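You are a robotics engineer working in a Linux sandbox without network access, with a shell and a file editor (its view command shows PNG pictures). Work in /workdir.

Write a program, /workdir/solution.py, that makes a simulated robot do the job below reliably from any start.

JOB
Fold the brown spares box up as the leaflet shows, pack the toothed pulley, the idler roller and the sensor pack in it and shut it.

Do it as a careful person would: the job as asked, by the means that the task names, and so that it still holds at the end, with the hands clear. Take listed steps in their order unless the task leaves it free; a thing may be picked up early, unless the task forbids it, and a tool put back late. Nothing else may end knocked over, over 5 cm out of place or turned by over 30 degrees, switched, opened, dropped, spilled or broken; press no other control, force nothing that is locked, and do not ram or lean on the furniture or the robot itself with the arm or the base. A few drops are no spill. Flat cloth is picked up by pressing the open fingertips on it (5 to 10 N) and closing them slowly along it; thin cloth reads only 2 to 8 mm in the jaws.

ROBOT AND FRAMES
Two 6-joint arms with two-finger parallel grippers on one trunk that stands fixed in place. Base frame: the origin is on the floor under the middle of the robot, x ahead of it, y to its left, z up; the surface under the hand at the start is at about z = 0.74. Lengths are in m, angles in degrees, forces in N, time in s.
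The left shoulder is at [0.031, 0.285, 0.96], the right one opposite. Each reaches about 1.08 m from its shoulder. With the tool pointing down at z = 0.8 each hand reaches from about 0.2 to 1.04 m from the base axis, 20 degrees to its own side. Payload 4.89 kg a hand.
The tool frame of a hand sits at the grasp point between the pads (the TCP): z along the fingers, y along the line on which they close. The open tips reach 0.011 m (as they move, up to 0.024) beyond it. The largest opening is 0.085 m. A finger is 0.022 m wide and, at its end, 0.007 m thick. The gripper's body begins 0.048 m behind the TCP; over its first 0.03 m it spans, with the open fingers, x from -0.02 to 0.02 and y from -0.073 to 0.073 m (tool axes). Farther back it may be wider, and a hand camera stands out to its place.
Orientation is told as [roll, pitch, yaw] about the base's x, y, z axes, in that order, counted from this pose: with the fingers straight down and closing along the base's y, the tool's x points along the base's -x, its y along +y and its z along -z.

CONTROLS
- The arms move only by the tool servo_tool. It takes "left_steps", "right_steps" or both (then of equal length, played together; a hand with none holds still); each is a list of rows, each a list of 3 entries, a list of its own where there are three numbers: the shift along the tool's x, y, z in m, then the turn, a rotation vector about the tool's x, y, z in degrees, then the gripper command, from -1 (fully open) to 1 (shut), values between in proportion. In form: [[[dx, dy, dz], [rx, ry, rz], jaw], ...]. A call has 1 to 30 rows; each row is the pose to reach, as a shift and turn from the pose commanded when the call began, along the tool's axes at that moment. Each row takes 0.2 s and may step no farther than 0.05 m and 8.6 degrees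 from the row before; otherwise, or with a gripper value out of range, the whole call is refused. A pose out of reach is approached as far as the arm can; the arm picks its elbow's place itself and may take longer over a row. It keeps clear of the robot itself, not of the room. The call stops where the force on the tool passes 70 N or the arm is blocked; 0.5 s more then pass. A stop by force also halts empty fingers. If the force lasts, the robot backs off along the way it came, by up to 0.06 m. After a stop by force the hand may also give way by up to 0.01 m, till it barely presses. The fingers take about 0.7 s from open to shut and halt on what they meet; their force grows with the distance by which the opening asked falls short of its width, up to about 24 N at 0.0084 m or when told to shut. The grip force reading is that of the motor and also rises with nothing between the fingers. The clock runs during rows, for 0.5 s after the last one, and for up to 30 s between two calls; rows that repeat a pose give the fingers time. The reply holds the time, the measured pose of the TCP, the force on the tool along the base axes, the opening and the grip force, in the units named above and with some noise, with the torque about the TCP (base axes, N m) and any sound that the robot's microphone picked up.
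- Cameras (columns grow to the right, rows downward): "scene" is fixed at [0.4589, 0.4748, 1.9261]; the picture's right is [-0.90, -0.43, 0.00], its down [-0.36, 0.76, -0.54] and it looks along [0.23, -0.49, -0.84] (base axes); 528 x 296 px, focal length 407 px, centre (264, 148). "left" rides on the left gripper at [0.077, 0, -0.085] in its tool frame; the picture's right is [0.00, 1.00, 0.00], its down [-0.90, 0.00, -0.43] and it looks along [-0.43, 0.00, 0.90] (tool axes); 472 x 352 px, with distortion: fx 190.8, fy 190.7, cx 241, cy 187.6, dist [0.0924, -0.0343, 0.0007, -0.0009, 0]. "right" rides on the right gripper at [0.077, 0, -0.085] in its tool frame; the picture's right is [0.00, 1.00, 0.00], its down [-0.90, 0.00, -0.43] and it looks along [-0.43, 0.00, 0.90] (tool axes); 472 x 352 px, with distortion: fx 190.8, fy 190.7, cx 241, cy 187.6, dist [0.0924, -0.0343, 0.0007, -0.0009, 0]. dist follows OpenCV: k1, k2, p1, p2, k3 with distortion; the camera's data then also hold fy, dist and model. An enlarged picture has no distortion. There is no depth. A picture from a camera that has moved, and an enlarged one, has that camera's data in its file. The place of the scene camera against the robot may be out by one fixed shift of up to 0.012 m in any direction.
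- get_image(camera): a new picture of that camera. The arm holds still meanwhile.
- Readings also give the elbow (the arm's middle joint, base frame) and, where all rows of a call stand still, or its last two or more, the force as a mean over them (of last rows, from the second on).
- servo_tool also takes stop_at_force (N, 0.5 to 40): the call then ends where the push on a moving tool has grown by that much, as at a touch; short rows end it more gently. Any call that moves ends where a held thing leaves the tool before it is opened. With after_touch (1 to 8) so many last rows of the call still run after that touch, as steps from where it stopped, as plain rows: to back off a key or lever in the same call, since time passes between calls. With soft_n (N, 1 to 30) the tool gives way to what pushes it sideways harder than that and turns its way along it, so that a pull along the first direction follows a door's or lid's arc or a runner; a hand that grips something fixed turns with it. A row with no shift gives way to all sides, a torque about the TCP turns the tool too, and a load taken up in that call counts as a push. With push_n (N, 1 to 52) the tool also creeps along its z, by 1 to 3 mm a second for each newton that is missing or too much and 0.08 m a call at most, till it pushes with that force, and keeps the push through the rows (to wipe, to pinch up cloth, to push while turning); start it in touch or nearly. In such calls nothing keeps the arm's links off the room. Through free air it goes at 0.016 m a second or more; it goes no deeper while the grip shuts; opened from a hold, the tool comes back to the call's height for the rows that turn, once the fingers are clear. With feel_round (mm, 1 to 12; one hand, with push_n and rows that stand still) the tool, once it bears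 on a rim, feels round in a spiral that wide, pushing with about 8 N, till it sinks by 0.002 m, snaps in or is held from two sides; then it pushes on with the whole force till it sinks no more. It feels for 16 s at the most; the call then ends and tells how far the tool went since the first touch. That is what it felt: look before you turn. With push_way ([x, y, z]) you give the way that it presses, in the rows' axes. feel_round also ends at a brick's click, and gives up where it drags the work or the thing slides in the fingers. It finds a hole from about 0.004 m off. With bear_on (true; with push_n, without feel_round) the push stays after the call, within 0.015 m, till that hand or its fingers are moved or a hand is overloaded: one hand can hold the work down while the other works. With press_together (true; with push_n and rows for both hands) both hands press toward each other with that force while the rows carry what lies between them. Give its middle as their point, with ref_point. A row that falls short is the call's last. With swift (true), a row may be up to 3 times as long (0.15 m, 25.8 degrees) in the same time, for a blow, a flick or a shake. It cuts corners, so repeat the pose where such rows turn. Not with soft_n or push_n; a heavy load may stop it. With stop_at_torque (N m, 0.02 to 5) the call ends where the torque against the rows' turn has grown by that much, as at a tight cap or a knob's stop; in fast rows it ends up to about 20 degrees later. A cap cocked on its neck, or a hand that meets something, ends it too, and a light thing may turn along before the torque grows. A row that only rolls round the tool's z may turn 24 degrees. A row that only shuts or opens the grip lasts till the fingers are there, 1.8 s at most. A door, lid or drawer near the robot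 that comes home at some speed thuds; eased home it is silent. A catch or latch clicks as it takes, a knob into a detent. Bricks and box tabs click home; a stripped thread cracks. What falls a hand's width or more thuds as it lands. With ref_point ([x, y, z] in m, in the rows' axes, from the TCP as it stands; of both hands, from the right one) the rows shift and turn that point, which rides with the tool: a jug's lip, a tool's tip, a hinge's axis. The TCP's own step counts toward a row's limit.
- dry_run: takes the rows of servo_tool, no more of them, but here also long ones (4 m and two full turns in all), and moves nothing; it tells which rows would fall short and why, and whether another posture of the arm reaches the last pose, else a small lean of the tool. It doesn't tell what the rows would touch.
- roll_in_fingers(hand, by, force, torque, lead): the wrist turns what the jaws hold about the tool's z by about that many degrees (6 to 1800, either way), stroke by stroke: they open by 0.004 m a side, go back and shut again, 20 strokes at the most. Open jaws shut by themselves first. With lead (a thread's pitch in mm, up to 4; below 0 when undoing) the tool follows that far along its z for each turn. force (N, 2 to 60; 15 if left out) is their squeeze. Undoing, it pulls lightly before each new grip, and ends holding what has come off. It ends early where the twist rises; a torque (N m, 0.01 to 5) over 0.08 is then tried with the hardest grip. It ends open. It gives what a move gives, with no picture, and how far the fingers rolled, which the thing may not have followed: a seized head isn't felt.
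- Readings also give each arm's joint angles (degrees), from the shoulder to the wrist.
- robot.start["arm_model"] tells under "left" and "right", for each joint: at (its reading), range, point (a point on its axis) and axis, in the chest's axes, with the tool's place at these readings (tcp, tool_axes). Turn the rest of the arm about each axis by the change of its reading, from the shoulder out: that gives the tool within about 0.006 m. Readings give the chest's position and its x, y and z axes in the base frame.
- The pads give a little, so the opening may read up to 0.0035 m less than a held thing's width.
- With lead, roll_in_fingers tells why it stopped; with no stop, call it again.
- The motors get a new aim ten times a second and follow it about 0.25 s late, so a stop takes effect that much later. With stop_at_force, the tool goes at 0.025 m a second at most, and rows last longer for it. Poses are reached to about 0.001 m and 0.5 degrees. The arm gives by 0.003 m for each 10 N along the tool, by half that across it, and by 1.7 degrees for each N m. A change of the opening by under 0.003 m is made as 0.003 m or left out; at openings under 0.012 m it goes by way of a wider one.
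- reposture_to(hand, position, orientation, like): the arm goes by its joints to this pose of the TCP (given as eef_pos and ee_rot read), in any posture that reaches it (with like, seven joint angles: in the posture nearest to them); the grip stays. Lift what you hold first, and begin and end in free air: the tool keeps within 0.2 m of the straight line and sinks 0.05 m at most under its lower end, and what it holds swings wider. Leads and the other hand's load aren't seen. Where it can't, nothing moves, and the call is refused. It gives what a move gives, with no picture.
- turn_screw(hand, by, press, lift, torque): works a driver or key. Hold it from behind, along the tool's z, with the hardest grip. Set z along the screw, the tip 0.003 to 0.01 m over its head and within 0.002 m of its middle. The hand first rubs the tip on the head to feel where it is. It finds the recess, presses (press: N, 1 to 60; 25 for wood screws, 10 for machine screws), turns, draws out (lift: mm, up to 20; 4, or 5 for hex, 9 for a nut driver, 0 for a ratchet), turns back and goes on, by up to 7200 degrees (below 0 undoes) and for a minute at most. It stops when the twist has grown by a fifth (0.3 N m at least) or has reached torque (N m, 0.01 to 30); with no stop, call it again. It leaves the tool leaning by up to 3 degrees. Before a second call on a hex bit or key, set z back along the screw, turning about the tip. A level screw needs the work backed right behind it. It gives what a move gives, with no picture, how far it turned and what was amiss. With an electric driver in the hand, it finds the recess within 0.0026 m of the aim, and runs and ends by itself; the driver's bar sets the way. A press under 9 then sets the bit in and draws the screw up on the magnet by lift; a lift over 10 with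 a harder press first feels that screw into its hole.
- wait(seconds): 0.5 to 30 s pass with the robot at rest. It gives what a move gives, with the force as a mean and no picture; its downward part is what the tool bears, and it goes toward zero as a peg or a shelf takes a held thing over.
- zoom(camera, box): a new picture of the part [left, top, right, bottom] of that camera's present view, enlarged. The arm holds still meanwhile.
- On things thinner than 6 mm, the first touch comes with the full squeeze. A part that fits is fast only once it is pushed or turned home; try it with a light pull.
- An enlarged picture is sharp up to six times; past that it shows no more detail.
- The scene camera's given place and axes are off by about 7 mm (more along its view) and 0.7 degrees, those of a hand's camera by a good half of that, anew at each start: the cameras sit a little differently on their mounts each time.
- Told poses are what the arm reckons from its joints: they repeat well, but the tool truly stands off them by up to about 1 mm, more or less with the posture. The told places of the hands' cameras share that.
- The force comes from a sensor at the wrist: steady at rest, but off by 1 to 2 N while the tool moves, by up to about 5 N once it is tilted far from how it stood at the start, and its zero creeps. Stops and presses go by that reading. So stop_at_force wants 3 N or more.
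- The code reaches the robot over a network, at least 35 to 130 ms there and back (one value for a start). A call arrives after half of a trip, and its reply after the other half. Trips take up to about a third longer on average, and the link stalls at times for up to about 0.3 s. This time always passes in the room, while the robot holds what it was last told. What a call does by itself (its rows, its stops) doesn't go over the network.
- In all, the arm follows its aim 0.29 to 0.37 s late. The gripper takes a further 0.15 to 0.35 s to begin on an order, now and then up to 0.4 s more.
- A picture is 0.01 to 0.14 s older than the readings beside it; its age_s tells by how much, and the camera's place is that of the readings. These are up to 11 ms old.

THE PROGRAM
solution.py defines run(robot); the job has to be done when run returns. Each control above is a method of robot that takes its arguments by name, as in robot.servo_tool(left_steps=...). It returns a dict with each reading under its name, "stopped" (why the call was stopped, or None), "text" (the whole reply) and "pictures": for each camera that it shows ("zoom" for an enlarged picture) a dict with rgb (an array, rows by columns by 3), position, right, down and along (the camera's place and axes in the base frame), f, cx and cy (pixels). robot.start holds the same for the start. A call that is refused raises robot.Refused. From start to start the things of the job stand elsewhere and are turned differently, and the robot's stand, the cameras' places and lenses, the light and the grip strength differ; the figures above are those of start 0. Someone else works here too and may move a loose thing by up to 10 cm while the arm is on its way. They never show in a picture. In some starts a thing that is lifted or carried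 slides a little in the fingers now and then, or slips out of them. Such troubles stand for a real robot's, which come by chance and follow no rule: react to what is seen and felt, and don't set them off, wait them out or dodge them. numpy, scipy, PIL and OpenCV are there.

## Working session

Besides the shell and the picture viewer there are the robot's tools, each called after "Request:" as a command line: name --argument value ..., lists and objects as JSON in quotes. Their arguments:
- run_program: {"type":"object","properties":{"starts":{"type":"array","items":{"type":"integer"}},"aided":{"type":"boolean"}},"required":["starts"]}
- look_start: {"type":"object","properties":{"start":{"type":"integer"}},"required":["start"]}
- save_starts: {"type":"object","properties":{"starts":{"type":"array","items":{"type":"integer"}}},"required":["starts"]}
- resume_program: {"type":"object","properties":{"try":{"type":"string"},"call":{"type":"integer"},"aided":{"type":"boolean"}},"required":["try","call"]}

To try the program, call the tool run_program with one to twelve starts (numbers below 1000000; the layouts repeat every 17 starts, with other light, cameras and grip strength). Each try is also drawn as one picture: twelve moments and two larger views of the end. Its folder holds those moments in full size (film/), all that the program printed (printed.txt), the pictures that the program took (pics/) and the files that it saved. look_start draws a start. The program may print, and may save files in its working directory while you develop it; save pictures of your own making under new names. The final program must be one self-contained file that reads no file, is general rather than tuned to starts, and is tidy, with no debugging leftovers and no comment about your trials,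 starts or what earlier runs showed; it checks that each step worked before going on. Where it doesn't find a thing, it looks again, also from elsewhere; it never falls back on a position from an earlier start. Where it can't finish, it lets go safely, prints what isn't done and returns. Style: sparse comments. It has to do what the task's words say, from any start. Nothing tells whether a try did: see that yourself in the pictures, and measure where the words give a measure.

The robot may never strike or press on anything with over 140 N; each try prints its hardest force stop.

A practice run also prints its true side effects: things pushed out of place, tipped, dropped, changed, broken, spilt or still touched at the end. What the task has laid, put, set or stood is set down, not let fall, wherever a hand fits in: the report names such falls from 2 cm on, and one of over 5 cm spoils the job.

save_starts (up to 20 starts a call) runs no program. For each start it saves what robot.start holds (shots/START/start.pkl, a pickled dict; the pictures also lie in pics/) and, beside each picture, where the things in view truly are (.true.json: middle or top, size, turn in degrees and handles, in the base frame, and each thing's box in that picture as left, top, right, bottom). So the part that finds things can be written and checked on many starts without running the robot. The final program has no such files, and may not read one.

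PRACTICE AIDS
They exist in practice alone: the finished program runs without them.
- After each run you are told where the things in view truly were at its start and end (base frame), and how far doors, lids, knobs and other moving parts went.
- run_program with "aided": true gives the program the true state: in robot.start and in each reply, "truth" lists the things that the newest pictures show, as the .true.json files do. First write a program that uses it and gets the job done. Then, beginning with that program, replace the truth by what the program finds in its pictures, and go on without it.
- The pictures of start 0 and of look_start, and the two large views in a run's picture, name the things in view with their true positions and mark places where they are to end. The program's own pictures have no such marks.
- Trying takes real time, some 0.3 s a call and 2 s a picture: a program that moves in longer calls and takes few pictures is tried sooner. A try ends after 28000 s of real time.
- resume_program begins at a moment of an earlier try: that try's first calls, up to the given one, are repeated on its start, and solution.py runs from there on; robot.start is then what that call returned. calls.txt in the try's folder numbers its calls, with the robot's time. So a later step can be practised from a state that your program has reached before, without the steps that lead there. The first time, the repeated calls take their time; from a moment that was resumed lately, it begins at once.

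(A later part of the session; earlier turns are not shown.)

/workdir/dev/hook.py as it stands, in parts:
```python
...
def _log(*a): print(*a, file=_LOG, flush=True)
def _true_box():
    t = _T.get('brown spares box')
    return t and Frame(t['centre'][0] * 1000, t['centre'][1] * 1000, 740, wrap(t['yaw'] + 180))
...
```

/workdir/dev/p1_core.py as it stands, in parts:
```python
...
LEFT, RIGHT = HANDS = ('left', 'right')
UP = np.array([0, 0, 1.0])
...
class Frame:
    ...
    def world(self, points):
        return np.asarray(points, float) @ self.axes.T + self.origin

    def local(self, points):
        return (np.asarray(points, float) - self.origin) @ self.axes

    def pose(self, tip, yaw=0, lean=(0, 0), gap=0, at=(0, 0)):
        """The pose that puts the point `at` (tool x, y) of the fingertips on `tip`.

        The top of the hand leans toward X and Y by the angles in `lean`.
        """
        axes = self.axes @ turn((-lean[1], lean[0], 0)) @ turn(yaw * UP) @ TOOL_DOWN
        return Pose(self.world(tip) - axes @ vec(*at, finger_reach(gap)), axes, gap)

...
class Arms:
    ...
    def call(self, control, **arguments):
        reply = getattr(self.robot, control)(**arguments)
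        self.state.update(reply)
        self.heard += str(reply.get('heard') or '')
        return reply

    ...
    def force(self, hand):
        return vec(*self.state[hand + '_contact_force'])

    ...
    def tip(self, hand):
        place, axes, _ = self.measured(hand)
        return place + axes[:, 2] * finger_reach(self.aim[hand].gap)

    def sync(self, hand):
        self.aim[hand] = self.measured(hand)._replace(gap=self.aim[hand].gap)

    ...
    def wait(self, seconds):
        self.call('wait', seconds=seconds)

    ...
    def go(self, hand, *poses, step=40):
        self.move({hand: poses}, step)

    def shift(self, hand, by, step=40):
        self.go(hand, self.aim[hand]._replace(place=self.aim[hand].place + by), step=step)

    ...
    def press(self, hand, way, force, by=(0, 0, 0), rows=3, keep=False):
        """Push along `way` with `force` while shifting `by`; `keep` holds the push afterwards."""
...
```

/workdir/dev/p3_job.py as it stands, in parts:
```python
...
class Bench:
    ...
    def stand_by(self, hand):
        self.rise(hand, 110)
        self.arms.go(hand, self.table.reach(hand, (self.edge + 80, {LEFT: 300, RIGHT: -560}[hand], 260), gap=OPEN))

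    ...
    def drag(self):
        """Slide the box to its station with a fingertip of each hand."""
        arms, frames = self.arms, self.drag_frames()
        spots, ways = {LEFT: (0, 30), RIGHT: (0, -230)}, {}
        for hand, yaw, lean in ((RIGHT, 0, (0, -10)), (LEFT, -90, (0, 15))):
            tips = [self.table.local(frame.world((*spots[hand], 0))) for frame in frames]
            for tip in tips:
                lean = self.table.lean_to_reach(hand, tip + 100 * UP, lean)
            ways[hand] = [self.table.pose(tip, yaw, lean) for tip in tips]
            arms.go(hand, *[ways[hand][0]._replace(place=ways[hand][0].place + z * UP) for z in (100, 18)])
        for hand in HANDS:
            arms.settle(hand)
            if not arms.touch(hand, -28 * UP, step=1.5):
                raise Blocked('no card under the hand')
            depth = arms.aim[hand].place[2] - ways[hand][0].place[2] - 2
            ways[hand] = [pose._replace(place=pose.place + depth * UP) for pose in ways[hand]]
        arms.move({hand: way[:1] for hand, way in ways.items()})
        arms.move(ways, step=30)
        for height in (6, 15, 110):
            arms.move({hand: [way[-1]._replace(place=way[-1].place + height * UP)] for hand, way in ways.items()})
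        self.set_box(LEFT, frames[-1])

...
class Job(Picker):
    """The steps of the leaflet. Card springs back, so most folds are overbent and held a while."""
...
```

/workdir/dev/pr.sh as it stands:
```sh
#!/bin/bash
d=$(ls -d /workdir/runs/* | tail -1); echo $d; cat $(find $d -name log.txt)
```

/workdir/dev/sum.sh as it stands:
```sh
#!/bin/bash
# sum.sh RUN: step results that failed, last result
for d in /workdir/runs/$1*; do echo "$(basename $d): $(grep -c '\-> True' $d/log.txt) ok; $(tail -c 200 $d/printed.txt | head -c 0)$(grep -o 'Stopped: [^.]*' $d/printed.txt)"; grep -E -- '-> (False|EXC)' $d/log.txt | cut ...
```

View /workdir/runs/044_start3/film.png

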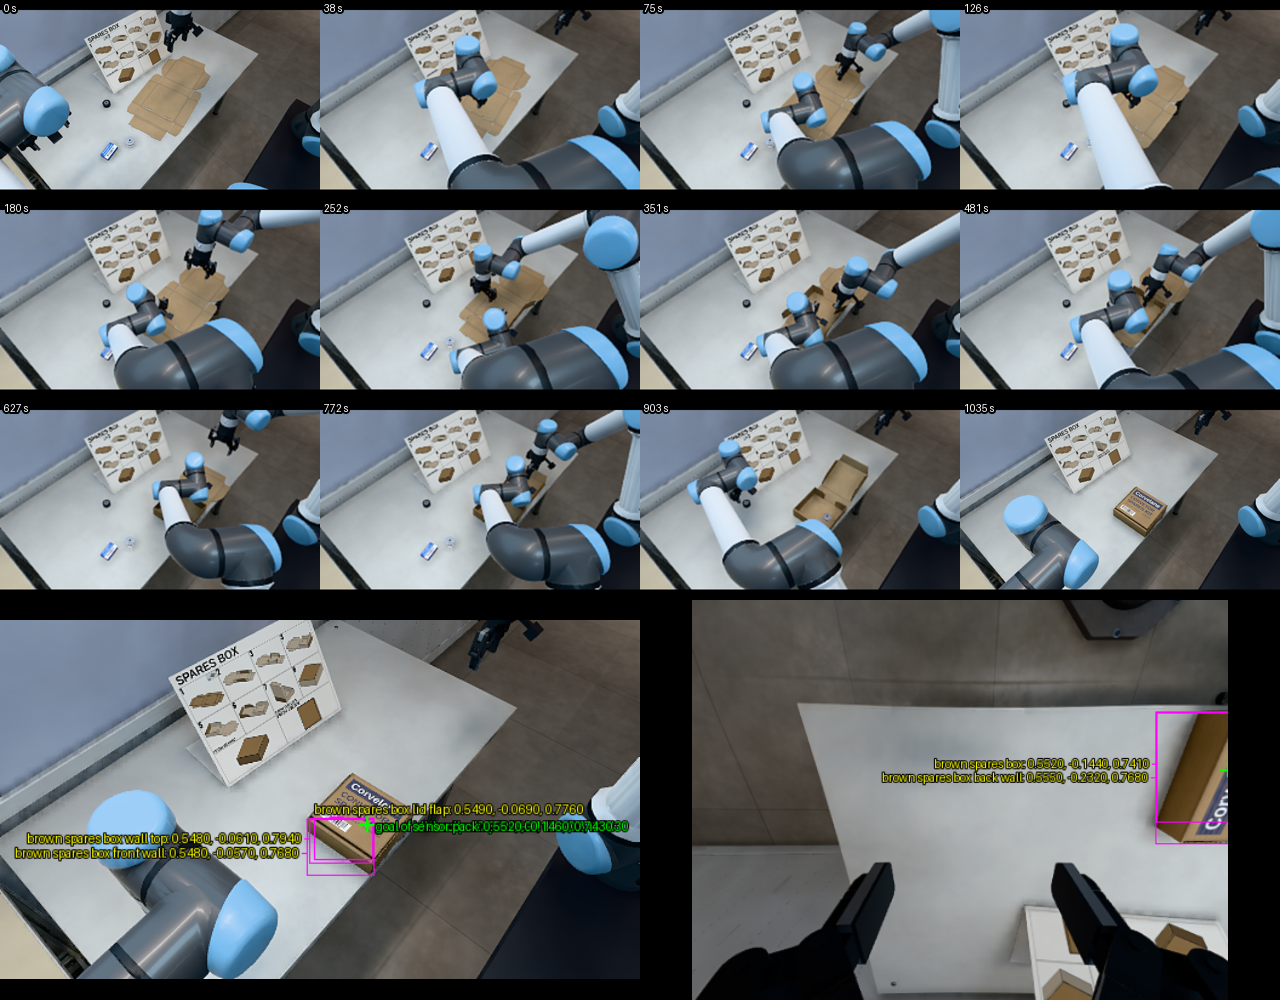

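```bash
cd /workdir && dev/sum.sh 044; for s in 0 13; do grep -E 'fit_box' runs/044_start$s/log.txt | cut -c1-80 | awk '{printf "%s %s %s | ", $3,$4,$6} END{print ""}'; done; grep -A1 -E 'drag:72[5-9]' runs/044_start0/log.txt | grep -v '^--' | cut -c1-190 | head -30
```

```text
044_start0: 0 ok; Stopped: could not slide the blank within reach
    == find the blank -> EXC Failed('could not slide the blank within reach')
044_start13: 0 ok; Stopped: could not slide the blank within reach
    == find the blank -> EXC Failed('could not slide the blank within reach')
044_start3: 19 ok; 
749.6 -249.2 ] | 749.6 -249.2 ] | 749.5 -249.3 ] | 749.3 -249.7 ] |    | 722.6 -181. ] | 722.7 -181.2 ] | 711.3 -161.5 ] | 711.4 -161.3 ] |    | 702.1 -156.2 ] | 702.4 -156.4 ] |    | 698.2 -153.6 ] | 698.4 -153.6 ] |    | 694.7 -152.5 ] | 694.8 -152.6 ] | 692.9 -152.2 ] | 693. -152.1 ] | 692.9 -152.3 ] | 691.9 -151.9 ] | 691.1 -151.5 ] | 688.6 -151.5 ] | 687.9 -151.4 ] | 687.9 -151.2 ] | 686.1 -151.6 ] | 685.9 -151.2 ] | 685.1 -151.7 ] | 685.1 -151.5 ] | 684.7 -151.1 ] | 684.1 -151.2 ] | 684. -150.8 ] | 684. -150.9 ] | 683.9 -150.7 ] | 683.5 -151.2 ] | 683.3 -150.8 ] | 683.3 -150.9 ] | 681.7 -150.8 ] | 681.5 -150.9 ] | 680.9 -151.2 ] | 
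824. -200.1 ] | 824. -200. -41.1 | 823.9 -200.1 ] | 824.3 -199.3 ] |    | 788.6 -132.3 ] | 788.5 -131.6 ] |    | 762.6 -112.4 ] | 762.3 -112.1 ] | 749.3 -106.4 ] | 749.5 -106.3 ] | 741.8 -104.2 ] | 741.9 -104. ] |    | 737.9 -103.3 ] | 738.1 -103.2 ] |    | 735.8 -102.3 ] | 736. -102.2 ] | 735.7 -102.3 ] | 732.5 -102.6 ] | 732.4 -102.6 ] | 730.9 -102.3 ] | 731.1 -102.2 ] | 729.3 -101.9 ] | 727.9 -101.5 ] | 725.3 -101.8 ] | 724.4 -101.5 ] | 724.4 -101.1 ] | 722.9 -101.4 ] | 722.7 -100.9 ] | 721.4 -101.5 ] | 719.4 -101. ] | 719.5 -100.9 ] | 718.4 -101. ] | 718.2 -101. ] | 718.1 -100.6 ] | 718.1 -100.7 ] | 717.6 -100.6 ] | 716.4 -100.5 ] | 716.1 -100.9 ] | 716.5 -100.8 ] | 
#78 119s drag:728<bring_to_station:970 L[ 0.4 29.9  6.5] F[-0.5  0.7  3.5] g0 R[  -0.4 -230.4    3. ] F[-1.4 -1.4  5.4] g0   
#79 123s drag:729<bring_to_station:970 L[-121.5   94.7    6.2] F[ 0.5 -1.4  7.6] g0 R[ -35.2 -150.9    3.1] F[ 1.5 -2.3  5.8] g0 box[-48.5  55.7]   
#80 124s drag:731<bring_to_station:970 L[-121.1   94.9    9.9] F[ 0.6  0.  -0.7] g0 R[ -34.3 -149.9    6.7] F[ 0.6 -0.2 -0.3] g0   
#95 145s drag:728<bring_to_station:970 L[ 0.8 30.1  6. ] F[1.2 1.4 3.5] g0 R[   0.2 -230.2    3. ] F[0.5 1.3 3.9] g0   
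#96 149s drag:729<bring_to_station:970 L[-69.5  45.    6.1] F[ 0.4 -2.2  4.9] g0 R[  -5.2 -206.7    2.9] F[ 1.7 -1.6  4.4] g0 box[-16.3  16.8]   
#97 150s drag:731<bring_to_station:970 L[-69.1  45.7   9.7] F[ 0.5  0.2 -0.4] g0 R[  -6.  -206.     6.6] F[ 0.9 -0.5 -0.1] g0   
#112 171s drag:728<bring_to_station:970 L[-0.1 29.9  6. ] F[-0.7  0.4  4.3] g0 R[   0.1 -229.6    3. ] F[0.1 1.6 4.3] g0   
#113 175s drag:729<bring_to_station:970 L[-52.1  31.4   6. ] F[ 0.1 -2.   4.9] g0 R[  -0.5 -224.4    2.9] F[ 0.9 -2.4  4.2] g0 box[-10.3   3.4]   
#114 176s drag:731<bring_to_station:970 L[-51.7  32.2   9.7] F[ 0.3 -0.  -0.2] g0 R[  -1.3 -223.6    6.9] F[ 1.3 -0.3 -0.1] g0   
#129 197s drag:728<bring_to_station:970 L[ 0.1 30.6  6.1] F[-0.2 -0.   3.6] g0 R[   0.1 -230.5    3. ] F[0.3 1.1 4.3] g0   
#130 201s drag:729<bring_to_station:970 L[-41.   29.8   5.9] F[ 0.2 -1.4  4.7] g0 R[  -0.6 -227.4    3. ] F[ 1.9 -1.8  4.8] g0 box[-4.9  2.7]   
#131 202s drag:731<bring_to_station:970 L[-40.7  30.5   9.7] F[ 0.5 -0.2 -0.8] g0 R[  -1.3 -226.4    7. ] F[ 0.9  0.3 -1. ] g0   
#146 224s drag:728<bring_to_station:970 L[-0.  30.6  6. ] F[-0.2  0.4  3.5] g0 R[   0.  -230.     3.1] F[0.4 0.1 4.5] g0   
#147 228s drag:729<bring_to_station:970 L[-35.6  27.6   6.1] F[ 1.3 -1.9  4.2] g0 R[   0.5 -229.9    3.1] F[ 2.  -1.   4.9] g0 box[-4.4 -0. ]   
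#148 229s drag:731<bring_to_station:970 L[-36.6  28.6   9.6] F[ 0.8 -0.1 -0.6] g0 R[  -0.  -228.9    7. ] F[ 1.4 -0.1  0.3] g0 box[-4.6  1. ]   
#163 250s drag:728<bring_to_station:970 L[ 0.2 30.   6. ] F[-0.1 -0.1  3.7] g0 R[   0.5 -230.3    2.9] F[1.  0.7 3.8] g0   
#164 254s drag:729<bring_to_station:970 L[-31.1  27.6   6. ] F[ 1.2 -0.6  3.3] g0 R[   0.5 -230.3    2.9] F[ 1.8 -1.6  5. ] g0 box[-2.8  0.2]   
#165 255s drag:731<bring_to_station:970 L[-31.8  28.6   9.7] F[ 0.8  0.2 -0.6] g0 R[  -0.3 -229.6    6.9] F[ 1.6 -0.  -0.1] g0   
#187 289s drag:728<bring_to_station:970 L[ 0.4 30.1  6.1] F[-0.5  0.3  3.8] g0 R[  -0.4 -230.2    3.1] F[1.  0.5 4. ] g0   
#188 293s drag:729<bring_to_station:970 L[-29.   27.9   6. ] F[ 1.5 -1.8  3.2] g0 R[   0.3 -230.     3. ] F[ 0.2 -1.5  4.7] g0   
#189 294s drag:731<bring_to_station:970 L[-29.8  28.8   9.6] F[ 0.4  0.  -0.9] g0 R[  -0.5 -229.1    6.9] F[ 0.9 -0.2  0.1] g0 box[-1.1  1.2]   
#201 313s drag:728<bring_to_station:970 L[ 0.5 29.9  6. ] F[-0.2  0.4  3.5] g0 R[   0.  -230.2    3.1] F[ 0.4 -0.6  4.4] g0   
#202 317s drag:729<bring_to_station:970 L[-28.1  28.6   5.9] F[ 2.3 -1.9  3.7] g0 R[   0.3 -230.3    3.1] F[ 1.2 -1.8  5.3] g0 box[-1.   0.8]   
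#203 318s drag:731<bring_to_station:970 L[-28.7  29.7   9.8] F[ 0.3  0.  -0.4] g0 R[  -0.5 -229.4    7. ] F[ 1.6 -0.3  0.9] g0 box[-2.   0.7]   
#215 336s drag:728<bring_to_station:970 L[ 0.1 30.7  6.1] F[1.4 0.2 3.3] g0 R[  -0.1 -230.1    3. ] F[0.9 0.2 5. ] g0   
#216 340s drag:729<bring_to_station:970 L[-26.5  28.    5.9] F[ 2.4 -1.6  3.8] g0 R[  -0.1 -230.6    3. ] F[ 2.1 -1.8  5.3] g0 box[-3.1  0.2]   
#217 341s drag:731<bring_to_station:970 L[-27.3  28.9   9.6] F[ 0.5  0.4 -0.6] g0 R[  -0.8 -229.8    6.9] F[ 1.6 -0.1 -0.4] g0   
#229 360s drag:728<bring_to_station:970 L[-0.1 29.4  6.1] F[0.1 0.2 3.8] g0 R[   0.1 -230.     3. ] F[0.4 0.7 5. ] g0   
#230 364s drag:729<bring_to_station:970 L[-23.5  28.2   6.1] F[ 1.8 -1.4  3.3] g0 R[   0.5 -230.3    2.9] F[ 1.3 -1.1  5. ] g0 box[-1.7  0.4]   
#231 365s drag:731<bring_to_station:970 L[-24.4  29.2   9.9] F[ 0.6  0.4 -0.7] g0 R[  -0.3 -229.5    6.8] F[ 1.4 -0.9  0.1] g0   
```

```bash
cd /workdir && cat > dev/exp.sh <<'EOF'
#!/bin/bash
cd /workdir; cat dev/p1_core.py dev/p2_vision.py dev/p3_job.py dev/hook.py $1 > solution.py; python3 -m py_compile solution.py
EOF
chmod +x dev/exp.sh; cat > /tmp/x.py <<'EOF'
def run(robot):
    j=Job(robot); a=j.arms; j.edge=460
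    for t in robot.start['truth']: _T[t['name']]=t
    j.stand_by(RIGHT)
    sgn=-1
    for yaw,lean in ((-90,(0,0)),(-90,(0,15)),(-90,(-12,22)),(0,(0,15)),(0,(-12,22)),(0,(0,35)),(-90,(0,35))):
        for N in (5,20):
            B=_true_box(); spot=(0,-60)
            a.go(LEFT,B.pose((*spot,60),yaw,lean),B.pose((*spot,14),yaw,lean)); a.call('get_image',camera='left')
            a.press(LEFT,-UP,N,rows=15)
            p0=a.tip(LEFT); B=_true_box(); q=B.local(p0)
            a.press(LEFT,-UP,N,by=(sgn*40,0,0),rows=10)
            F=a.force(LEFT); a.wait(0.5); F2=a.force(LEFT)
            _log(yaw,lean,N,'z',round(q[2],1),'tip',a.tip(LEFT)-p0,'card',_true_box().world(q)-p0,F,F2)
            a.shift(LEFT,8*UP,step=3); a.shift(LEFT,30*UP); a.sync(LEFT); sgn=-sgn if N==5 else sgn
EOF
dev/exp.sh /tmp/x.py
```

```text
(no output)
```

Request:
run_program --starts '[3]' --aided true

```text
start 3: the program ran to its end; ended at 175 s after 99 calls; force stops 0; side effects: none; picture: runs/045_start3/film.png
truly, at the start (base frame, m): brown spares box middle [0.65, -0.151, 0.741], turned -169.0 degrees; toothed pulley middle [0.625, 0.118, 0.75], turned -167.0 degrees; brown spares box inside top [0.65, -0.153, 0.743], turned -169.0 degrees; idler roller middle [0.855, 0.053, 0.75], turned 4.0 degrees; sensor pack middle [0.659, 0.209, 0.75], turned -80.0 degrees; brown spares box back wall middle [0.671, -0.262, 0.741], turned to -0.0 degrees (shut 90.0, open 0.0); brown spares box right back ear middle [0.555, -0.284, 0.741], turned to 0.0 degrees (shut 90.0, open 0.0); brown spares box left back ear middle [0.787, -0.24, 0.741], turned to 0.0 degrees (shut 90.0, open 0.0); brown spares box right side middle [0.534, -0.173, 0.741], turned to 0.0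 degrees (shut 90.0, open 0.0); brown spares box left side middle [0.766, -0.129, 0.741], turned to 0.0 degrees (shut 90.0, open 0.0); brown spares box lid middle [0.691, -0.368, 0.741], turned to 0.0 degrees (shut 90.0, open 0.0); brown spares box right lid wing middle [0.586, -0.392, 0.741], turned to 0.0 degrees (shut 90.0, open 0.0); brown spares box front wall middle [0.629, -0.04, 0.741], turned to -0.0 degrees (shut 90.0, open 0.0); brown spares box left lid wing middle [0.797, -0.352, 0.741], turned to 0.0 degrees (shut 90.0, open 0.0); leaflet middle [0.955, -0.231, 0.873], turned -95.0 degrees; brown spares box wall top middle [0.623, -0.01, 0.741], turned to -0.0 degrees (shut 90.0, open 0.0)
truly, at the end (base frame, m): brown spares box middle [0.666, -0.165, 0.741], turned -174.0 degrees; toothed pulley middle [0.625, 0.118, 0.75], turned -167.0 degrees; brown spares box inside top [0.666, -0.166, 0.743], turned -174.0 degrees; idler roller middle [0.855, 0.053, 0.75], turned 4.0 degrees; sensor pack middle [0.659, 0.209, 0.75], turned -80.0 degrees; brown spares box back wall middle [0.678, -0.277, 0.742], turned to 0.0 degrees (shut 90.0, open 0.0); brown spares box left side middle [0.784, -0.152, 0.742], turned to 0.5 degrees (shut 90.0, open 0.0); brown spares box right side middle [0.549, -0.177, 0.742], turned to 0.4 degrees (shut 90.0, open 0.0); brown spares box left back ear middle [0.795, -0.264, 0.742], turned to 0.8 degrees (shut 90.0, open 0.0); brown spares box right back ear middle [0.561, -0.289, 0.742], turned to 0.7 degrees (shut 90.0, open 0.0); brown spares box front wall middle [0.654, -0.052, 0.742], turned to 0.2 degrees (shut 90.0, open 0.0); brown spares box lid middle [0.69, -0.385, 0.742], turned to -0.0 degrees (shut 90.0,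 open 0.0); brown spares box wall top middle [0.651, -0.022, 0.742], turned to 0.0 degrees (shut 90.0, open 0.0); brown spares box right front ear middle [0.537, -0.065, 0.742], turned to 0.5 degrees (shut 90.0, open 0.0); brown spares box left lid wing middle [0.797, -0.377, 0.742], turned to 0.1 degrees (shut 90.0, open 0.0); brown spares box right lid wing middle [0.583, -0.4, 0.742], turned to 0.1 degrees (shut 90.0, open 0.0)
truly, parts that move: brown spares box back wall turns from 90 (shut) to 0 (open) degrees: -0 at the start, -0 to 0.2 on the way, 0 at the end; brown spares box right back ear turns from 90 (shut) to 0 (open) degrees: 0 at the start, 0 to 0.7 on the way, 0.7 at the end; brown spares box left back ear turns from 90 (shut) to 0 (open) degrees: 0 at the start, 0 to 0.8 on the way, 0.8 at the end; brown spares box right side turns from 90 (shut) to 0 (open) degrees: 0 at the start, 0 to 0.4 on the way, 0.4 at the end; brown spares box left side turns from 90 (shut) to 0 (open) degrees: 0 at the start, 0 to 0.5 on the way, 0.5 at the end; brown spares box lid turns from 90 (shut) to 0 (open) degrees: 0 at the start, -0.2 to 0 on the way, -0 at the end; brown spares box right lid wing turns from 90 (shut) to 0 (open) degrees: 0 at the start, 0 to 0.1 on the way, 0.1 at the end; brown spares box front wall turns from 90 (shut) to 0 (open) degrees: -0 at the start, -0 to 0.9 on the way, 0.2 at the end
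```

```bash
cd /workdir && dev/pr.sh
```

```text
/workdir/runs/045_start3
-90 (0, 0) 5 z 3.6 tip [-40.   -0.3  -0.1] card [-27.  -1.   0.] [0.7 1.5 5.3] [0.5 1.5 5.3]
-90 (0, 0) 20 z 3.1 tip [38.8 -1.6 -0.1] card [36. -2.  0.] [-8.2  0.1 19.4] [-7.8  0.2 19.5]
-90 (0, 15) 5 z 6.2 tip [39.4  0.1 -0.1] card [22.9 -0.5  0. ] [-3.9 -0.2  4.5] [-3.8  0.   4.6]
-90 (0, 15) 20 z 6.0 tip [-35.6   0.2  -0.1] card [-29.  -1.   0.] [ 5.3  4.2 21.8] [ 4.6  4.3 22.3]
-90 (-12, 22) 5 z 7.9 tip [-38.9  -0.3   0. ] card [-32.  -1.   0.] [1.2 1.1 4.1] [1.  1.2 4.2]
-90 (-12, 22) 20 z 7.7 tip [38.6 -1.6 -0.1] card [36. -2.  0.] [-9.5  1.6 19.5] [-9.2  1.4 19.6]
0 (0, 15) 5 z 3.8 tip [39.2 -0.1  0.1] card [31.  -2.1  0. ] [-4.7  0.3  6.6] [-4.4  0.1  6.3]
0 (0, 15) 20 z 3.5 tip [-34.7   0.6   0. ] card [-31.   0.   0.] [ 7.2  0.7 19.8] [ 6.7  0.8 19.7]
0 (-12, 22) 5 z 6.3 tip [-39.1  -0.1   0. ] card [-32.   -1.1   0. ] [1.6 0.5 5.6] [1.2 1.3 4.6]
0 (-12, 22) 20 z 5.9 tip [37.7 -1.8  0.1] card [38.1 -1.9  0. ] [-9.9  0.4 19.9] [-9.6  0.4 19.6]
0 (0, 35) 5 z 5.4 tip [39.9  0.2  0.4] card [33.  -2.1  0. ] [-4.8  0.6  3.8] [-4.5  0.7  3.9]
0 (0, 35) 20 z 4.6 tip [-35.6   0.4   0.1] card [-35.   1.   0.] [ 6.1  1.7 18.4] [ 5.8  1.6 18.6]
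-90 (0, 35) 5 z 9.7 tip [-39.6   0.6  -0.1] card [-30.  -1.   0.] [1.8 1.1 5.3] [1.  1.7 4.4]
-90 (0, 35) 20 z 9.4 tip [37.8 -0.7  0. ] card [35. -2.  0.] [-10.6   0.9  21.2] [-10.1   0.9  20.8]
```

```bash
cd /workdir && sed -i 's/ways\[hand\]\[0\].place\[2\] - 2$/ways[hand][0].place[2] - 7/; s/for height in (6, 15, 110):/for height in (9, 20, 110):/' dev/p3_job.py && sed -n '/== fold in the far back ear$/,$p' runs/044_start3/log.txt | grep -vE 'rise:|look:|view:|hover|release|bear_on' | sed -E 's/^#([0-9]+) [0-9]+s /\1 /; s/<act:[0-9]+//; s/ +/ /g' | cut -c1-170 | awk 'NR<=215'
```

```text
== fold in the far back ear
 fit_box [ 560.4 -152.5 739.8] 2.4 err[-0.6 -1.5 0.4] NS=90/89 NF=-26/-25 NB=-25/-25 FS=89/87 FF=-21/-17 FB=-17/-17
 fit_box [ 560.6 -152.7 739.8] 2.4 err[-0.5 -1.7 0.4] NS=90/89 NF=-25/-25 NB=-26/-25 FS=88/87 FF=-21/-17 FB=-17/-17
187 fold_ear:1105 R[ 126.8 -108.5 24.9] F[ 0.6 -0.3 0.1] g0 
188 fold_ear:1106 R[ 66.5 -52.9 29.8] F[-0.5 -0.5 0.3] g0 FB=154 FS=81 
189 fold_ear:1107 L[ 0.6 39.8 3. ] F[-1.2 1.6 41.7] g0 
190 fold_ear:1108 R[ 69.5 -110.1 103.7] F[-0.3 -0.3 0.6] g0 FB=90 FS=79 
 fit_box [ 560.6 -152.8 739.8] 2.4 err[-0.5 -1.8 0.4] NS=90/89 NF=-25/-25 NB=-25/-25 FS=81/79 FF=-18/-17 FB=89/90
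 fold_by_outline far side 82 true 79.3
 fold_by_edges far back ear 90 true 89.6
== fold in the far back ear -> True #194 NB=-25 FB=90 NS=89 FS=79 NF=-25 FF=-17
== fold in the near back ear
 fit_box [ 560.3 -152.7 739.8] 2.4 err[-0.7 -1.7 0.4] NS=90/89 NF=-25/-25 NB=-25/-25 FS=81/79 FF=-18/-17 FB=91/90
198 fold_ear:1105 R[-126.2 -109.8 24.5] F[-0.5 0.5 0.8] g0 
199 fold_ear:1106 R[-65.4 -54.8 30. ] F[ 0.5 -0. -0.1] g0 NB=154 NS=82 
200 fold_ear:1107 L[ 0.8 39.7 3. ] F[-1.1 1.5 41.5] g0 
201 fold_ear:1108 R[ -69.2 -111. 104.3] F[ 0.1 0.4 -0.3] g0 NB=90 NS=80 
 fit_box [ 560.5 -152.5 739.8] 2.4 err[-0.5 -1.5 0.4] NS=81/80 NF=-25/-25 NB=88/90 FS=81/79 FF=-19/-17 FB=91/90
 fold_by_outline near side 82 true 80.3
 fold_by_edges near back ear 92 true 90.3
== fold in the near back ear -> True #205 NB=90 FB=90 NS=80 FS=79 NF=-25 FF=-17
== fold in the far front ear
 fit_box [ 560.7 -151. 740.7] 2.5 err[ 1.7 -0.1 -0.5] NS=81/80 NF=-25/-25 NB=93/90 FS=81/79 FF=-17/-17 FB=90/90
 fit_box [ 561. -150.7 740.7] 2.6 err[ 2. 0.2 -0.4] NS=81/80 NF=-25/-25 NB=92/90 FS=81/79 FF=-17/-17 FB=90/90
221 fold_ear:1105 L[127.8 108.4 21.1] F[ 0.6 -0.9 -0.7] g0 
222 fold_ear:1106 L[68.4 53.4 31.5] F[-0.1 0. -0.3] g0 FF=157 
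223 fold_ear:1107 R[ -0.4 -40.4 2.8] F[-0.3 -0.7 40.9] g0 
224 fold_ear:1108 L[ 78.8 109.7 105.3] F[ 0.8 -1. -1.1] g0 FF=92 
 fit_box [ 560.9 -150.9 740.7] 2.6 err[ 0.9 -1. -0.4] NS=81/80 NF=-24/-25 NB=92/90 FS=80/78 FF=89/92 FB=90/90
 fold_by_outline far side 81 true 78.0
 fold_by_edges far front ear 94 true 92.1
== fold in the far front ear -> True #228 NB=90 FB=90 NS=80 FS=78 NF=-25 FF=92
== fold in the near front ear
 fit_box [ 561. -150.9 740.7] 2.6 err[ 0.9 -1. -0.4] NS=81/80 NF=-25/-25 NB=93/90 FS=80/78 FF=95/92 FB=91/90
232 fold_ear:1105 L[-128.1 109.3 21.6] F[-0.4 0.1 -0.4] g0 
233 fold_ear:1106 L[-69.4 52.9 32. ] F[ 0.3 1. -0.5] g0 NF=157 
234 fold_ear:1107 R[ -0.4 -40. 2.8] F[-0.3 -0.6 41.1] g0 
235 fold_ear:1108 L[-78.3 110.3 104.9] F[ 0. 0.2 -0.8] g0 NF=92 
 fit_box [ 560.7 -150.9 740.7] 2.6 err[ 0.7 -0.9 -0.4] NS=80/79 NF=89/92 NB=93/90 FS=80/78 FF=95/92 FB=91/90
 fold_by_outline near side 79 true 79.3
 fold_by_edges near front ear 94 true 92.2
== fold in the near front ear -> True #239 NB=90 FB=90 NS=79 FS=78 NF=92 FF=92
== set the sides upright
 fit_box [ 560.8 -150.7 740.7] 2.6 err[ 0.8 -0.8 -0.4] NS=80/79 NF=95/92 NB=94/90 FS=80/78 FF=95/92 FB=91/90
243 square_sides:1120 L[144.3 59.1 35.2] F[-0.1 0. -0.8] g0 
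244 sweep:1053<square_sides:1121 L[101.6 59.4 43.7] F[ 2.1 -0.3 -0.8] g0 FS=92 
245 square_sides:1122 L[129.2 60.2 110. ] F[-0.4 -0.5 -1.1] g0 FS=88 
246 square_sides:1120 L[-146. 59.7 36.3] F[-0.3 -0.1 -0.9] g0 
247 sweep:1053<square_sides:1121 L[-103.5 60.5 44. ] F[-3.2 0.4 -1. ] g0 NS=92 
248 square_sides:1122 L[-131.1 60.1 110.9] F[-0.3 -0.6 -1. ] g0 NS=90 
 fit_box [ 560.8 -150.9 740.7] 2.7 err[ 0.7 -1. -0.3] NS=91/90 NF=95/92 NB=92/90 FS=90/88 FF=96/92 FB=90/90
 fold_by_outline near side 90 true 89.8
 fold_by_outline far side 90 true 87.8
== set the sides upright -> True #251 NB=90 FB=90 NS=90 FS=88 NF=92 FF=92
== fold up the front wall
 fit_box [ 560.8 -150.9 740.7] 2.7 err[ 0.8 -1. -0.3] NS=91/90 NF=96/92 NB=92/90 FS=90/88 FF=96/92 FB=90/90
255 pad_on_edge:1016<raise_front_wall:1135 L[ 0.5 161.5 10.1] F[-0.1 -0.3 -0.5] g85 
256 pad_on_edge:1017<raise_front_wall:1135 R[ -0.3 -39.9 2.8] F[-0.4 -0.4 41. ] g0 
257 pad_on_edge:1018<raise_front_wall:1135 L[ 0.5 162.2 1.8] F[-1.2 -0.6 2.3] g85 
258 pad_on_edge:1019<raise_front_wall:1135 L[ 0.5 155.4 1.8] F[0.3 1.8 1.4] g85 
259 pad_on_edge:1020<raise_front_wall:1135 L[ 0.5 155.1 1.5] F[-0.4 7. 2.1] g86 
262 raise_front_wall:1138 L[ 0.5 115.7 52.2] F[0.9 3.6 2.6] g85 FW=-0 WT=20 IW=58 
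263 raise_front_wall:1139 L[ 0.1 149.1 50.9] F[-0.2 -0.4 -1. ] g85 WT=7 IW=26 
264 raise_front_wall:1140 L[ -0.5 149.1 90.3] F[ 0.1 -0.3 -0.4] g85 
265 raise_front_wall:1145 L[ 0.1 203.7 5.9] F[-1.2 0.5 -1.2] g0 
266 raise_front_wall:1146 R[ -0.4 -40.2 2.8] F[ 2. 1.2 40.4] g0 
267 raise_front_wall:1147 L[ 0.7 161.1 8.1] F[-1.8 9.7 5.5] g0 WT=16 IW=57 
268 raise_front_wall:1148 L[ 0.4 100.9 64.2] F[0.4 2.8 2.8] g0 FW=76 WT=12 IW=39 box[-1.8 0. ] 
269 raise_front_wall:1148 L[ 0.5 90.8 65.3] F[0. 2.3 2.5] g0 FW=85 IW=37 
270 raise_front_wall:1150 L[ 0.4 90.7 65.4] F[-0.3 1.8 2.7] g0 R[ -0.5 -40.4 2.8] F[ 1.6 0.5 40.3] g0 
271 raise_front_wall:1151 L[ 0.7 171.9 80.6] F[ 0.2 -0.4 -0.9] g0 FW=46 WT=8 IW=30 
 fit_box [ 561.3 -153.1 740.7] 2.4 err[ 2.2 -2.2 -0.6] NS=91/90 NF=94/92 NB=92/90 FS=89/88 FF=93/92 FB=99/90 FW=41/46 WT=9/8 IW=36/30
 fold_by_outline front wall 44 true 46.0
== fold up the front wall -> True #275 NB=90 FB=90 NS=90 FS=88 FW=46 WT=8 IW=30 NF=92 FF=92
== lock the inner wall
276 crease_wall_top:1168<roll_inner_wall:1189 L[ -0.8 142.2 59.1] F[-0.3 0.6 1.4] g0 FW=48 IW=35 box[-2.2 2.2] 
277 crease_wall_top:1169<roll_inner_wall:1189 R[ -0.6 -38.1 2.8] F[-0.5 -0.8 40.8] g0 
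278 crease_wall_top:1170<roll_inner_wall:1189 L[-0. 87.5 69.8] F[0.8 1.6 0. ] g0 FW=90 WT=9 
279 crease_wall_top:1171<roll_inner_wall:1189 L[ 0.6 75.8 49.4] F[ 0. -6.1 19.1] g0 FW=88 WT=88 IW=50 NF=90 FF=89 
280 crease_wall_top:1172<roll_inner_wall:1189 L[ 0.3 74. 45. ] F[-1.4 -7.8 31.6] g0 FS=90 WT=98 IW=54 
281 crease_wall_top:1173<roll_inner_wall:1189 L[ 0.4 74.1 45. ] F[-1.2 -8. 31.6] g0 R[ -0.7 -37.8 2.9] F[ 0.9 0.2 39.5] g0 box[-2.1 3.2] 
282 crease_wall_top:1175<roll_inner_wall:1189 L[-0.4 76.6 52.2] F[ 0.7 -4.8 5.9] g0 FW=84 WT=82 IW=38 
283 crease_wall_top:1177<roll_inner_wall:1189 L[ 0.5 159.9 82.8] F[-0.3 -0.4 -0.4] g0 FS=88 FW=51 WT=57 IW=30 
284 roll_inner_wall:1191 L[ 0.4 103.7 47.3] F[-1.2 0.1 -0.8] g75 
285 roll_inner_wall:1192 R[ -0.6 -37.7 2.8] F[-0.2 0.7 40.6] g0 
286 roll_inner_wall:1193 L[ 0.2 56.5 61.8] F[-0.7 2.3 -2.2] g75 FW=89 
287 roll_inner_wall:1194 L[ 0.1 73.1 53.7] F[-0.6 2.1 -1. ] g37 NF=92 FF=92 
288 roll_inner_wall:1196 L[-0. 73.2 53.6] F[-0.7 2. -0.7] g37 
289 roll_inner_wall:1196 L[-0.2 71.7 42.4] F[0.1 1.5 1.9] g37 WT=77 IW=38 
290 roll_inner_wall:1196 L[ 0.1 71.8 11.9] F[-1. 3. 3.5] g37 FS=90 WT=96 IW=51 NF=91 FF=91 box[-2.2 2.2] 
291 roll_inner_wall:1196 L[-0.1 76.3 11.5] F[-0.8 2.7 2.9] g28 IW=59 
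292 roll_inner_wall:1196 L[ 0. 78.3 10.9] F[ 1.7 0.8 -0.8] g25 IW=64 
293 roll_inner_wall:1196 L[-0.1 81.2 11.7] F[-0.9 -3.2 -0.6] g20 WT=82 IW=85 
294 roll_inner_wall:1196 L[-0. 82.8 12.3] F[-1.4 -2.3 1.3] g16 WT=74 IW=97 
295 roll_inner_wall:1197 L[-0.1 85.9 12.5] F[-1.9 5.2 2.7] g9 FS=88 WT=70 IW=110 
296 roll_inner_wall:1198 L[ 0.1 83.7 9.9] F[ 0.2 -0.2 -0.1] g30 WT=78 IW=101 
297 roll_inner_wall:1199 L[-0.2 83.4 74.9] F[ 0.1 -0.6 -0.6] g30 
 fit_box NONE
 search_box [ 567.3 -153.1 740.7] 2 err[ 8.2 -2.5 -0.6]
 fit_box NONE
 fold_by_outline front wall 88 true 89.6
302 roll_inner_wall:1205 L[-0.2 80.1 62.4] F[ 0.2 -0.1 0.1] g0 
303 roll_inner_wall:1207 L[ 0.7 79.8 55.5] F[0.2 0.4 9.6] g0 WT=82 IW=97 heard: click, click
304 roll_inner_wall:1207 L[ 0.6 78.9 53.5] F[-0.8 0.6 20.3] g0 WT=90 IW=89 
305 roll_inner_wall:1207 L[ 0.9 78.5 52.7] F[-2.5 1.8 29.4] g0 FS=90 WT=94 IW=85 
306 roll_inner_wall:1208 L[ 0.7 80.1 68.7] F[-0. -0.3 -0.4] g0 
 fit_box [ 561.1 -150.8 740.7] 2.5 err[ 2.1 0.1 -0.5] NB=92/90 FB=94/89
 fold_by_outline front wall 92 true 89.5
== lock the inner wall -> True #310 NB=90 FB=89 NS=90 FS=90 FW=90 WT=94 IW=85 NF=90 FF=90
== fold up the near wing
 fit_box [ 556.1 -147.6 739.8] 2.8 err[-0.8 2.5 -0.2] NB=92/90 FB=90/89
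 fit_box NONE
 search_box [ 556.1 -147.6 739.8] 3 err[-1.8 2.5 -0.2]
 fit_box NONE
 fit_box NONE
 search_box [ 556.1 -147.6 739.8] 3 err[-1.8 2.5 -0.2]
 fit_box NONE
 fit_box [ 557.3 -151.1 739.8] 2.5 err[ 0.2 -1.2 -0.5] NB=92/90 FB=-64/89
332 pad_on_edge:1016<break_crease:1034 R[ -94.6 -257.9 10. ] F[-0.4 0.2 0.1] g85 box[-2.5 0.4] 
333 pad_on_edge:1017<break_crease:1034 L[ 35.4 -186.4 3.2] F[ 1.3 1.2 44.6] g0 
334 pad_on_edge:1018<break_crease:1034 R[ -93.6 -257.9 0.9] F[0.2 0.4 0.4] g85 
335 pad_on_edge:1019<break_crease:1034 R[ -88.3 -257.8 1.1] F[-6.5 -0.5 1. ] g85 
336 pad_on_edge:1020<break_crease:1034 R[ -88. -257.7 1. ] F[-17.5 -3.3 2. ] g86 
341 break_crease:1041<raise_panel:1060 R[ -78.5 -258.5 31.8] F[0.3 0.7 0.2] g85 NW=23 
342 break_crease:1042<raise_panel:1060 R[ -90.5 -258.8 31.6] F[0. 0.4 0.1] g85 
 fit_box NONE
 search_box [ 557.3 -151.1 739.8] 2 err[ 0.3 -0.2 -0.5]
 fit_box NONE
 fit_box NONE
 search_box [ 557.3 -151.1 739.8] 2 err[ 0.3 -0.2 -0.5]
 fit_box NONE
 fit_box [ 557. -150.9 739.8] 2.8 err[ 0. 0.1 -0.2] NB=92/90 FB=-67/89 NW=20/23
353 raise_panel:1065<raise_wing:1083 R[-150.3 -257.6 8.8] F[-0.5 0.9 0.6] g0 
354 raise_panel:1066<raise_wing:1083 L[ 35.3 -186.8 3.2] F[ 2.8 0.9 44.1] g0 
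355 sweep:1053<raise_panel:1067 R[ -66.5 -258. 13.1] F[-1. 1.2 3.5] g0 NW=161 
356 raise_panel:1068<raise_wing:1083 L[ 35.2 -186.9 3.2] F[ 2.8 0.8 43.9] g0 R[ -66.4 -258. 12.7] F[-0.7 1.3 3. ] g0 
357 sweep:1053<raise_panel:1069 R[-111.2 -258.4 32.2] F[-0.3 0.5 -0.1] g0 NW=96 
 fit_box [ 556.2 -147.9 739.8] 2.7 err[-0.6 3.1 -0.3] NB=92/90 FB=91/89 NW=99/96
 fold_by_outline near wing 99 true 95.7
== fold up the near wing -> True #361 NB=90 FB=89 NS=90 FS=90 NW=96 FW=90 WT=94 IW=85 NF=90 FF=90
== fold up the far wing
 fit_box [ 552. -146.2 739.8] 2.7 err[-1.8 2.9 -0.3] NB=93/90 FB=90/89 NW=98/96
 fit_box [ 552.6 -146.2 739.8] 2.8 err[-1.2 2.9 -0.2] NB=93/90 FB=90/89 NW=98/96
376 pad_on_edge:1016<break_crease:1034 R[ 95.1 -258.2 9.9] F[-0.4 0.6 0.1] g85 
377 pad_on_edge:1017<break_crease:1034 L[ -35.9 -190.5 3.2] F[-5.6 1.7 43.2] g0 
378 pad_on_edge:1018<break_crease:1034 R[ 93.8 -257.6 1.4] F[-0.5 1.6 3.1] g86 
379 pad_on_edge:1019<break_crease:1034 R[ 89.6 -257.9 1.9] F[ 9.5 0.7 -1.1] g86 
380 pad_on_edge:1020<break_crease:1034 R[ 88.6 -259.2 2.5] F[15.6 -2.3 0.6] g86 FWg=3 
385 break_crease:1041<raise_panel:1060 R[ 76.8 -259.1 30.5] F[-1. 0.4 -0.2] g85 FWg=25 
386 break_crease:1042<raise_panel:1060 R[ 88.9 -258.2 30.7] F[-0.7 -0.2 0.1] g85 
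 fit_box NONE
 search_box [ 552.6 -146.2 739.8] 3 err[-2.3 2.9 0.8]
 fit_box NONE
 fit_box NONE
 search_box [ 552.6 -146.2 739.8] 3 err[-2.3 2.9 0.8]
 fit_box NONE
 fit_box [ 553.3 -149.5 739.8] 2.5 err[-1.7 -0.4 0.5] NB=92/90 FB=93/89 NW=97/96 FWg=22/25
397 raise_panel:1065<raise_wing:1083 R[ 151.4 -258.3 7.8] F[-0.7 0.2 0.4] g0 box[-0.6 -0.3] 
398 raise_panel:1066<raise_wing:1083 L[ -35.4 -187.7 3.4] F[-6.2 1.1 43.2] g0 
399 sweep:1053<raise_panel:1067 R[ 67.2 -257.8 13. ] F[2.3 0.4 3.7] g0 FWg=162 
400 raise_panel:1068<raise_wing:1083 L[ -35.3 -187.7 3.4] F[-5.7 0.9 42.9] g0 R[ 67.1 -257.8 12.6] F[2.2 0.2 3.2] g0 box[-0.6 -1.3] 
401 sweep:1053<raise_panel:1069 R[ 112.1 -257.8 32.4] F[0.2 1.4 0.1] g0 FWg=96 
 fit_box [ 554. -147.7 739.8] 2.4 err[-0.9 2.3 0.4] NB=94/90 FB=90/89 NW=97/96 FWg=98/96
 fold_by_outline far wing 99 true 96.0
== fold up the far wing -> True #405 NB=90 FB=89 NS=90 FS=90 NW=96 FW=90 FWg=96 WT=94 IW=85 NF=90 FF=90
== fold up the flap
 fit_box [ 553.2 -148.1 739.8] 2.4 err[-1.8 -1. 0.4] NB=92/90 FB=92/89 NW=140/96 FWg=97/96
 fit_box [ 553.7 -148.2 739.8] 2.4 err[-1.4 -1.2 0.4] NB=92/90 FB=92/89 NW=140/96 FWg=98/96
421 pad_on_edge:1016<break_crease:1034 R[ 0.5 -310.8 10. ] F[-0.5 0.9 0.7] g85 
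422 pad_on_edge:1017<break_crease:1034 L[ -0.3 -175.8 2.7] F[-1.2 -4.5 44.8] g0 
423 pad_on_edge:1018<break_crease:1034 R[ -0.2 -310. 1.8] F[0.1 0.3 2.3] g85 
424 pad_on_edge:1019<break_crease:1034 R[ 0.1 -303.9 1.4] F[-1.2 -4. 2.7] g85 
425 pad_on_edge:1020<break_crease:1034 R[ 0.5 -302.7 1.4] F[ 0.5 -16.5 0.9] g86 box[-0.9 1.4] 
430 break_crease:1041<raise_panel:1060 R[ -0.2 -292.7 32. ] F[-0.5 1.1 0. ] g85 FL=24 
431 break_crease:1042<raise_panel:1060 R[ -0.1 -304. 31.3] F[-0.1 1.2 -0.8] g85 
 fit_box [ 554.2 -145.4 739.8] 2.4 err[-0.8 0.7 0.4] NB=92/90 FB=91/89 NW=100/96 FWg=98/96 FL=23/24
436 raise_panel:1065<raise_flap:1087 R[ -0.4 -366.9 8.3] F[-0.1 0. 0. ] g0 box[-1.5 -1.4] 
437 raise_panel:1066<raise_flap:1087 L[ -1. -177.3 2.7] F[-2.6 -0.3 45.6] g0 
438 sweep:1053<raise_panel:1067 R[ 0.4 -301.5 33.6] F[-0.4 -2.4 -0.3] g0 FL=111 
439 raise_panel:1068<raise_flap:1087 L[ -1. -177.3 2.7] F[-2.5 0. 45.4] g0 
440 sweep:1053<raise_panel:1069 R[ 0.5 -345.1 18.5] F[-0.2 0.4 0.2] g0 FL=61 
 fit_box [ 554.2 -145.8 739.8] 2.4 err[-0.8 0.3 0.4] NB=92/90 FB=91/89 NW=100/96 FWg=98/96 FL=56/61
 fold_by_outline flap 60 true 61.3
== fold up the flap -> True #444 NB=90 FB=89 NS=90 FS=90 NW=96 FW=90 FWg=96 WT=94 IW=85 NF=90 FL=61 FF=90
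== fold up the back wall
 fit_box [ 551.3 -143.7 739.8] 2.5 err[-1.7 0.3 0.5] NB=92/90 FB=90/89 NW=99/96 FWg=98/96 FL=60/61
 fit_box [ 552. -143.9 739.8] 2.4 err[-1. 0.1 0.4] NB=92/90 FB=90/89 NW=99/96 FWg=99/96 FL=60/61
460 raise_back_wall:1230 R[ -0.2 -311.4 18.1] F[-0.4 0. 0.1] g30 
461 raise_back_wall:1231 R[ 0.2 -312.3 18.2] F[-1.6 -0.6 -0.3] g3 FL=60 
462 raise_back_wall:1232 R[ -0.8 -108. 231.9] F[ 2.9 -0.2 -4.7] g3 BW=76 LID=8 FL=30 box[-2.4 -1.8] 
463 raise_back_wall:1233 L[-1. 19.5 5.2] F[-2.2 -0.8 19.5] g0 R[ -1. -108. 232.] F[ 2.3 -0.5 -4.3] g3 
464 raise_back_wall:1234 R[ 0.1 -210.7 190.5] F[ 0.2 -0.2 2.5] g3 LID=4 FL=58 box[-1.4 -0.8] 
465 raise_back_wall:1235 R[ -0. -210.9 189.4] F[-0.2 -0.1 0.8] g30 LID=2 
466 raise_back_wall:1236 R[ 0.1 -185.1 254.5] F[-0.6 0.4 0.2] g30 BW=28 
 fit_box [ 552.2 -144.8 739.8] 2.3 err[-0.9 -0.8 0.3] NB=92/90 FB=90/89 NW=99/96 FWg=96/96 FL=58/58 BW=25/28 LID=2/2
 fold_by_outline back wall 26 true 28.0
== fold up the back wall -> True #469 BW=28 NB=90 FB=89 NS=90 FS=90 NW=96 FW=90 FWg=96 WT=94 IW=85 NF=90 FL=58 FF=90
== find the parts
470 stand_by:605<find_parts:1320 R[ -34.4 -414.7 260.2] F[-0.4 0.8 -0.1] g85 
474 find_items:824<find_parts:1322 L[ 84.5 310.9 290.1] F[-0.2 -0.7 -0.7] g85 LID=-1 
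 find_item sensor pack span 300 [660. 210.] -81 true [0.659, 0.209, 0.75] -80.0 tilt 0
 find_item idler roller span 300 [854. 54.] 0 true [0.855, 0.053, 0.75] 4.0 tilt 0
 find_item toothed pulley span 300 [628. 118.] 0 true [0.625, 0.118, 0.75] -167.0 tilt 0
== find the parts -> True #476 BW=28 NB=90 FB=89 NS=90 FS=90 NW=96 FW=90 FWg=96 WT=94 IW=85 NF=90 FL=58 FF=90
== pack the toothed pulley
 fit_box [ 553.6 -153.8 740.7] 2.4 err[ 1.3 -9.9 0.4] NB=92/90 FB=90/89 NW=100/96 FWg=99/96 FL=60/58 BW=39/28 LID=-15/-1
480 pick:866<carry:900 L[ 75.2 279.6 152.1] F[ 0.5 -0.3 -0.4] g85 box[-1.2 9.9] 
 find_item toothed pulley span 130 [626. 118.] 0 true [0.625, 0.118, 0.75] -167.0 tilt 0
483 pick:869<carry:900 L[ 84.8 267.7 66.9] F[-0.2 -0.7 -0.5] g85 
 find_item toothed pulley span 30 [626. 117.] 0 true [0.625, 0.118, 0.75] -167.0 tilt 0
486 pick:881<carry:900 L[ 83.1 267.9 62.4] F[ 0.2 -0.3 -0.6] g68 
487 pick:882<carry:900 L[ 83.4 268.1 38.4] F[-0. -0.5 0.1] g68 
489 pick:884<carry:900 L[ 83.9 267. 6.7] F[ 0.1 -0.8 -0.3] g68 
490 pick:886<carry:900 L[ 83.9 267.1 -0.9] F[ 0.1 -1.1 -0.1] g41 
491 carry:911<pack:991 L[ 83.9 267.3 28.9] F[ 0.3 -0.2 -1.1] g41 
```

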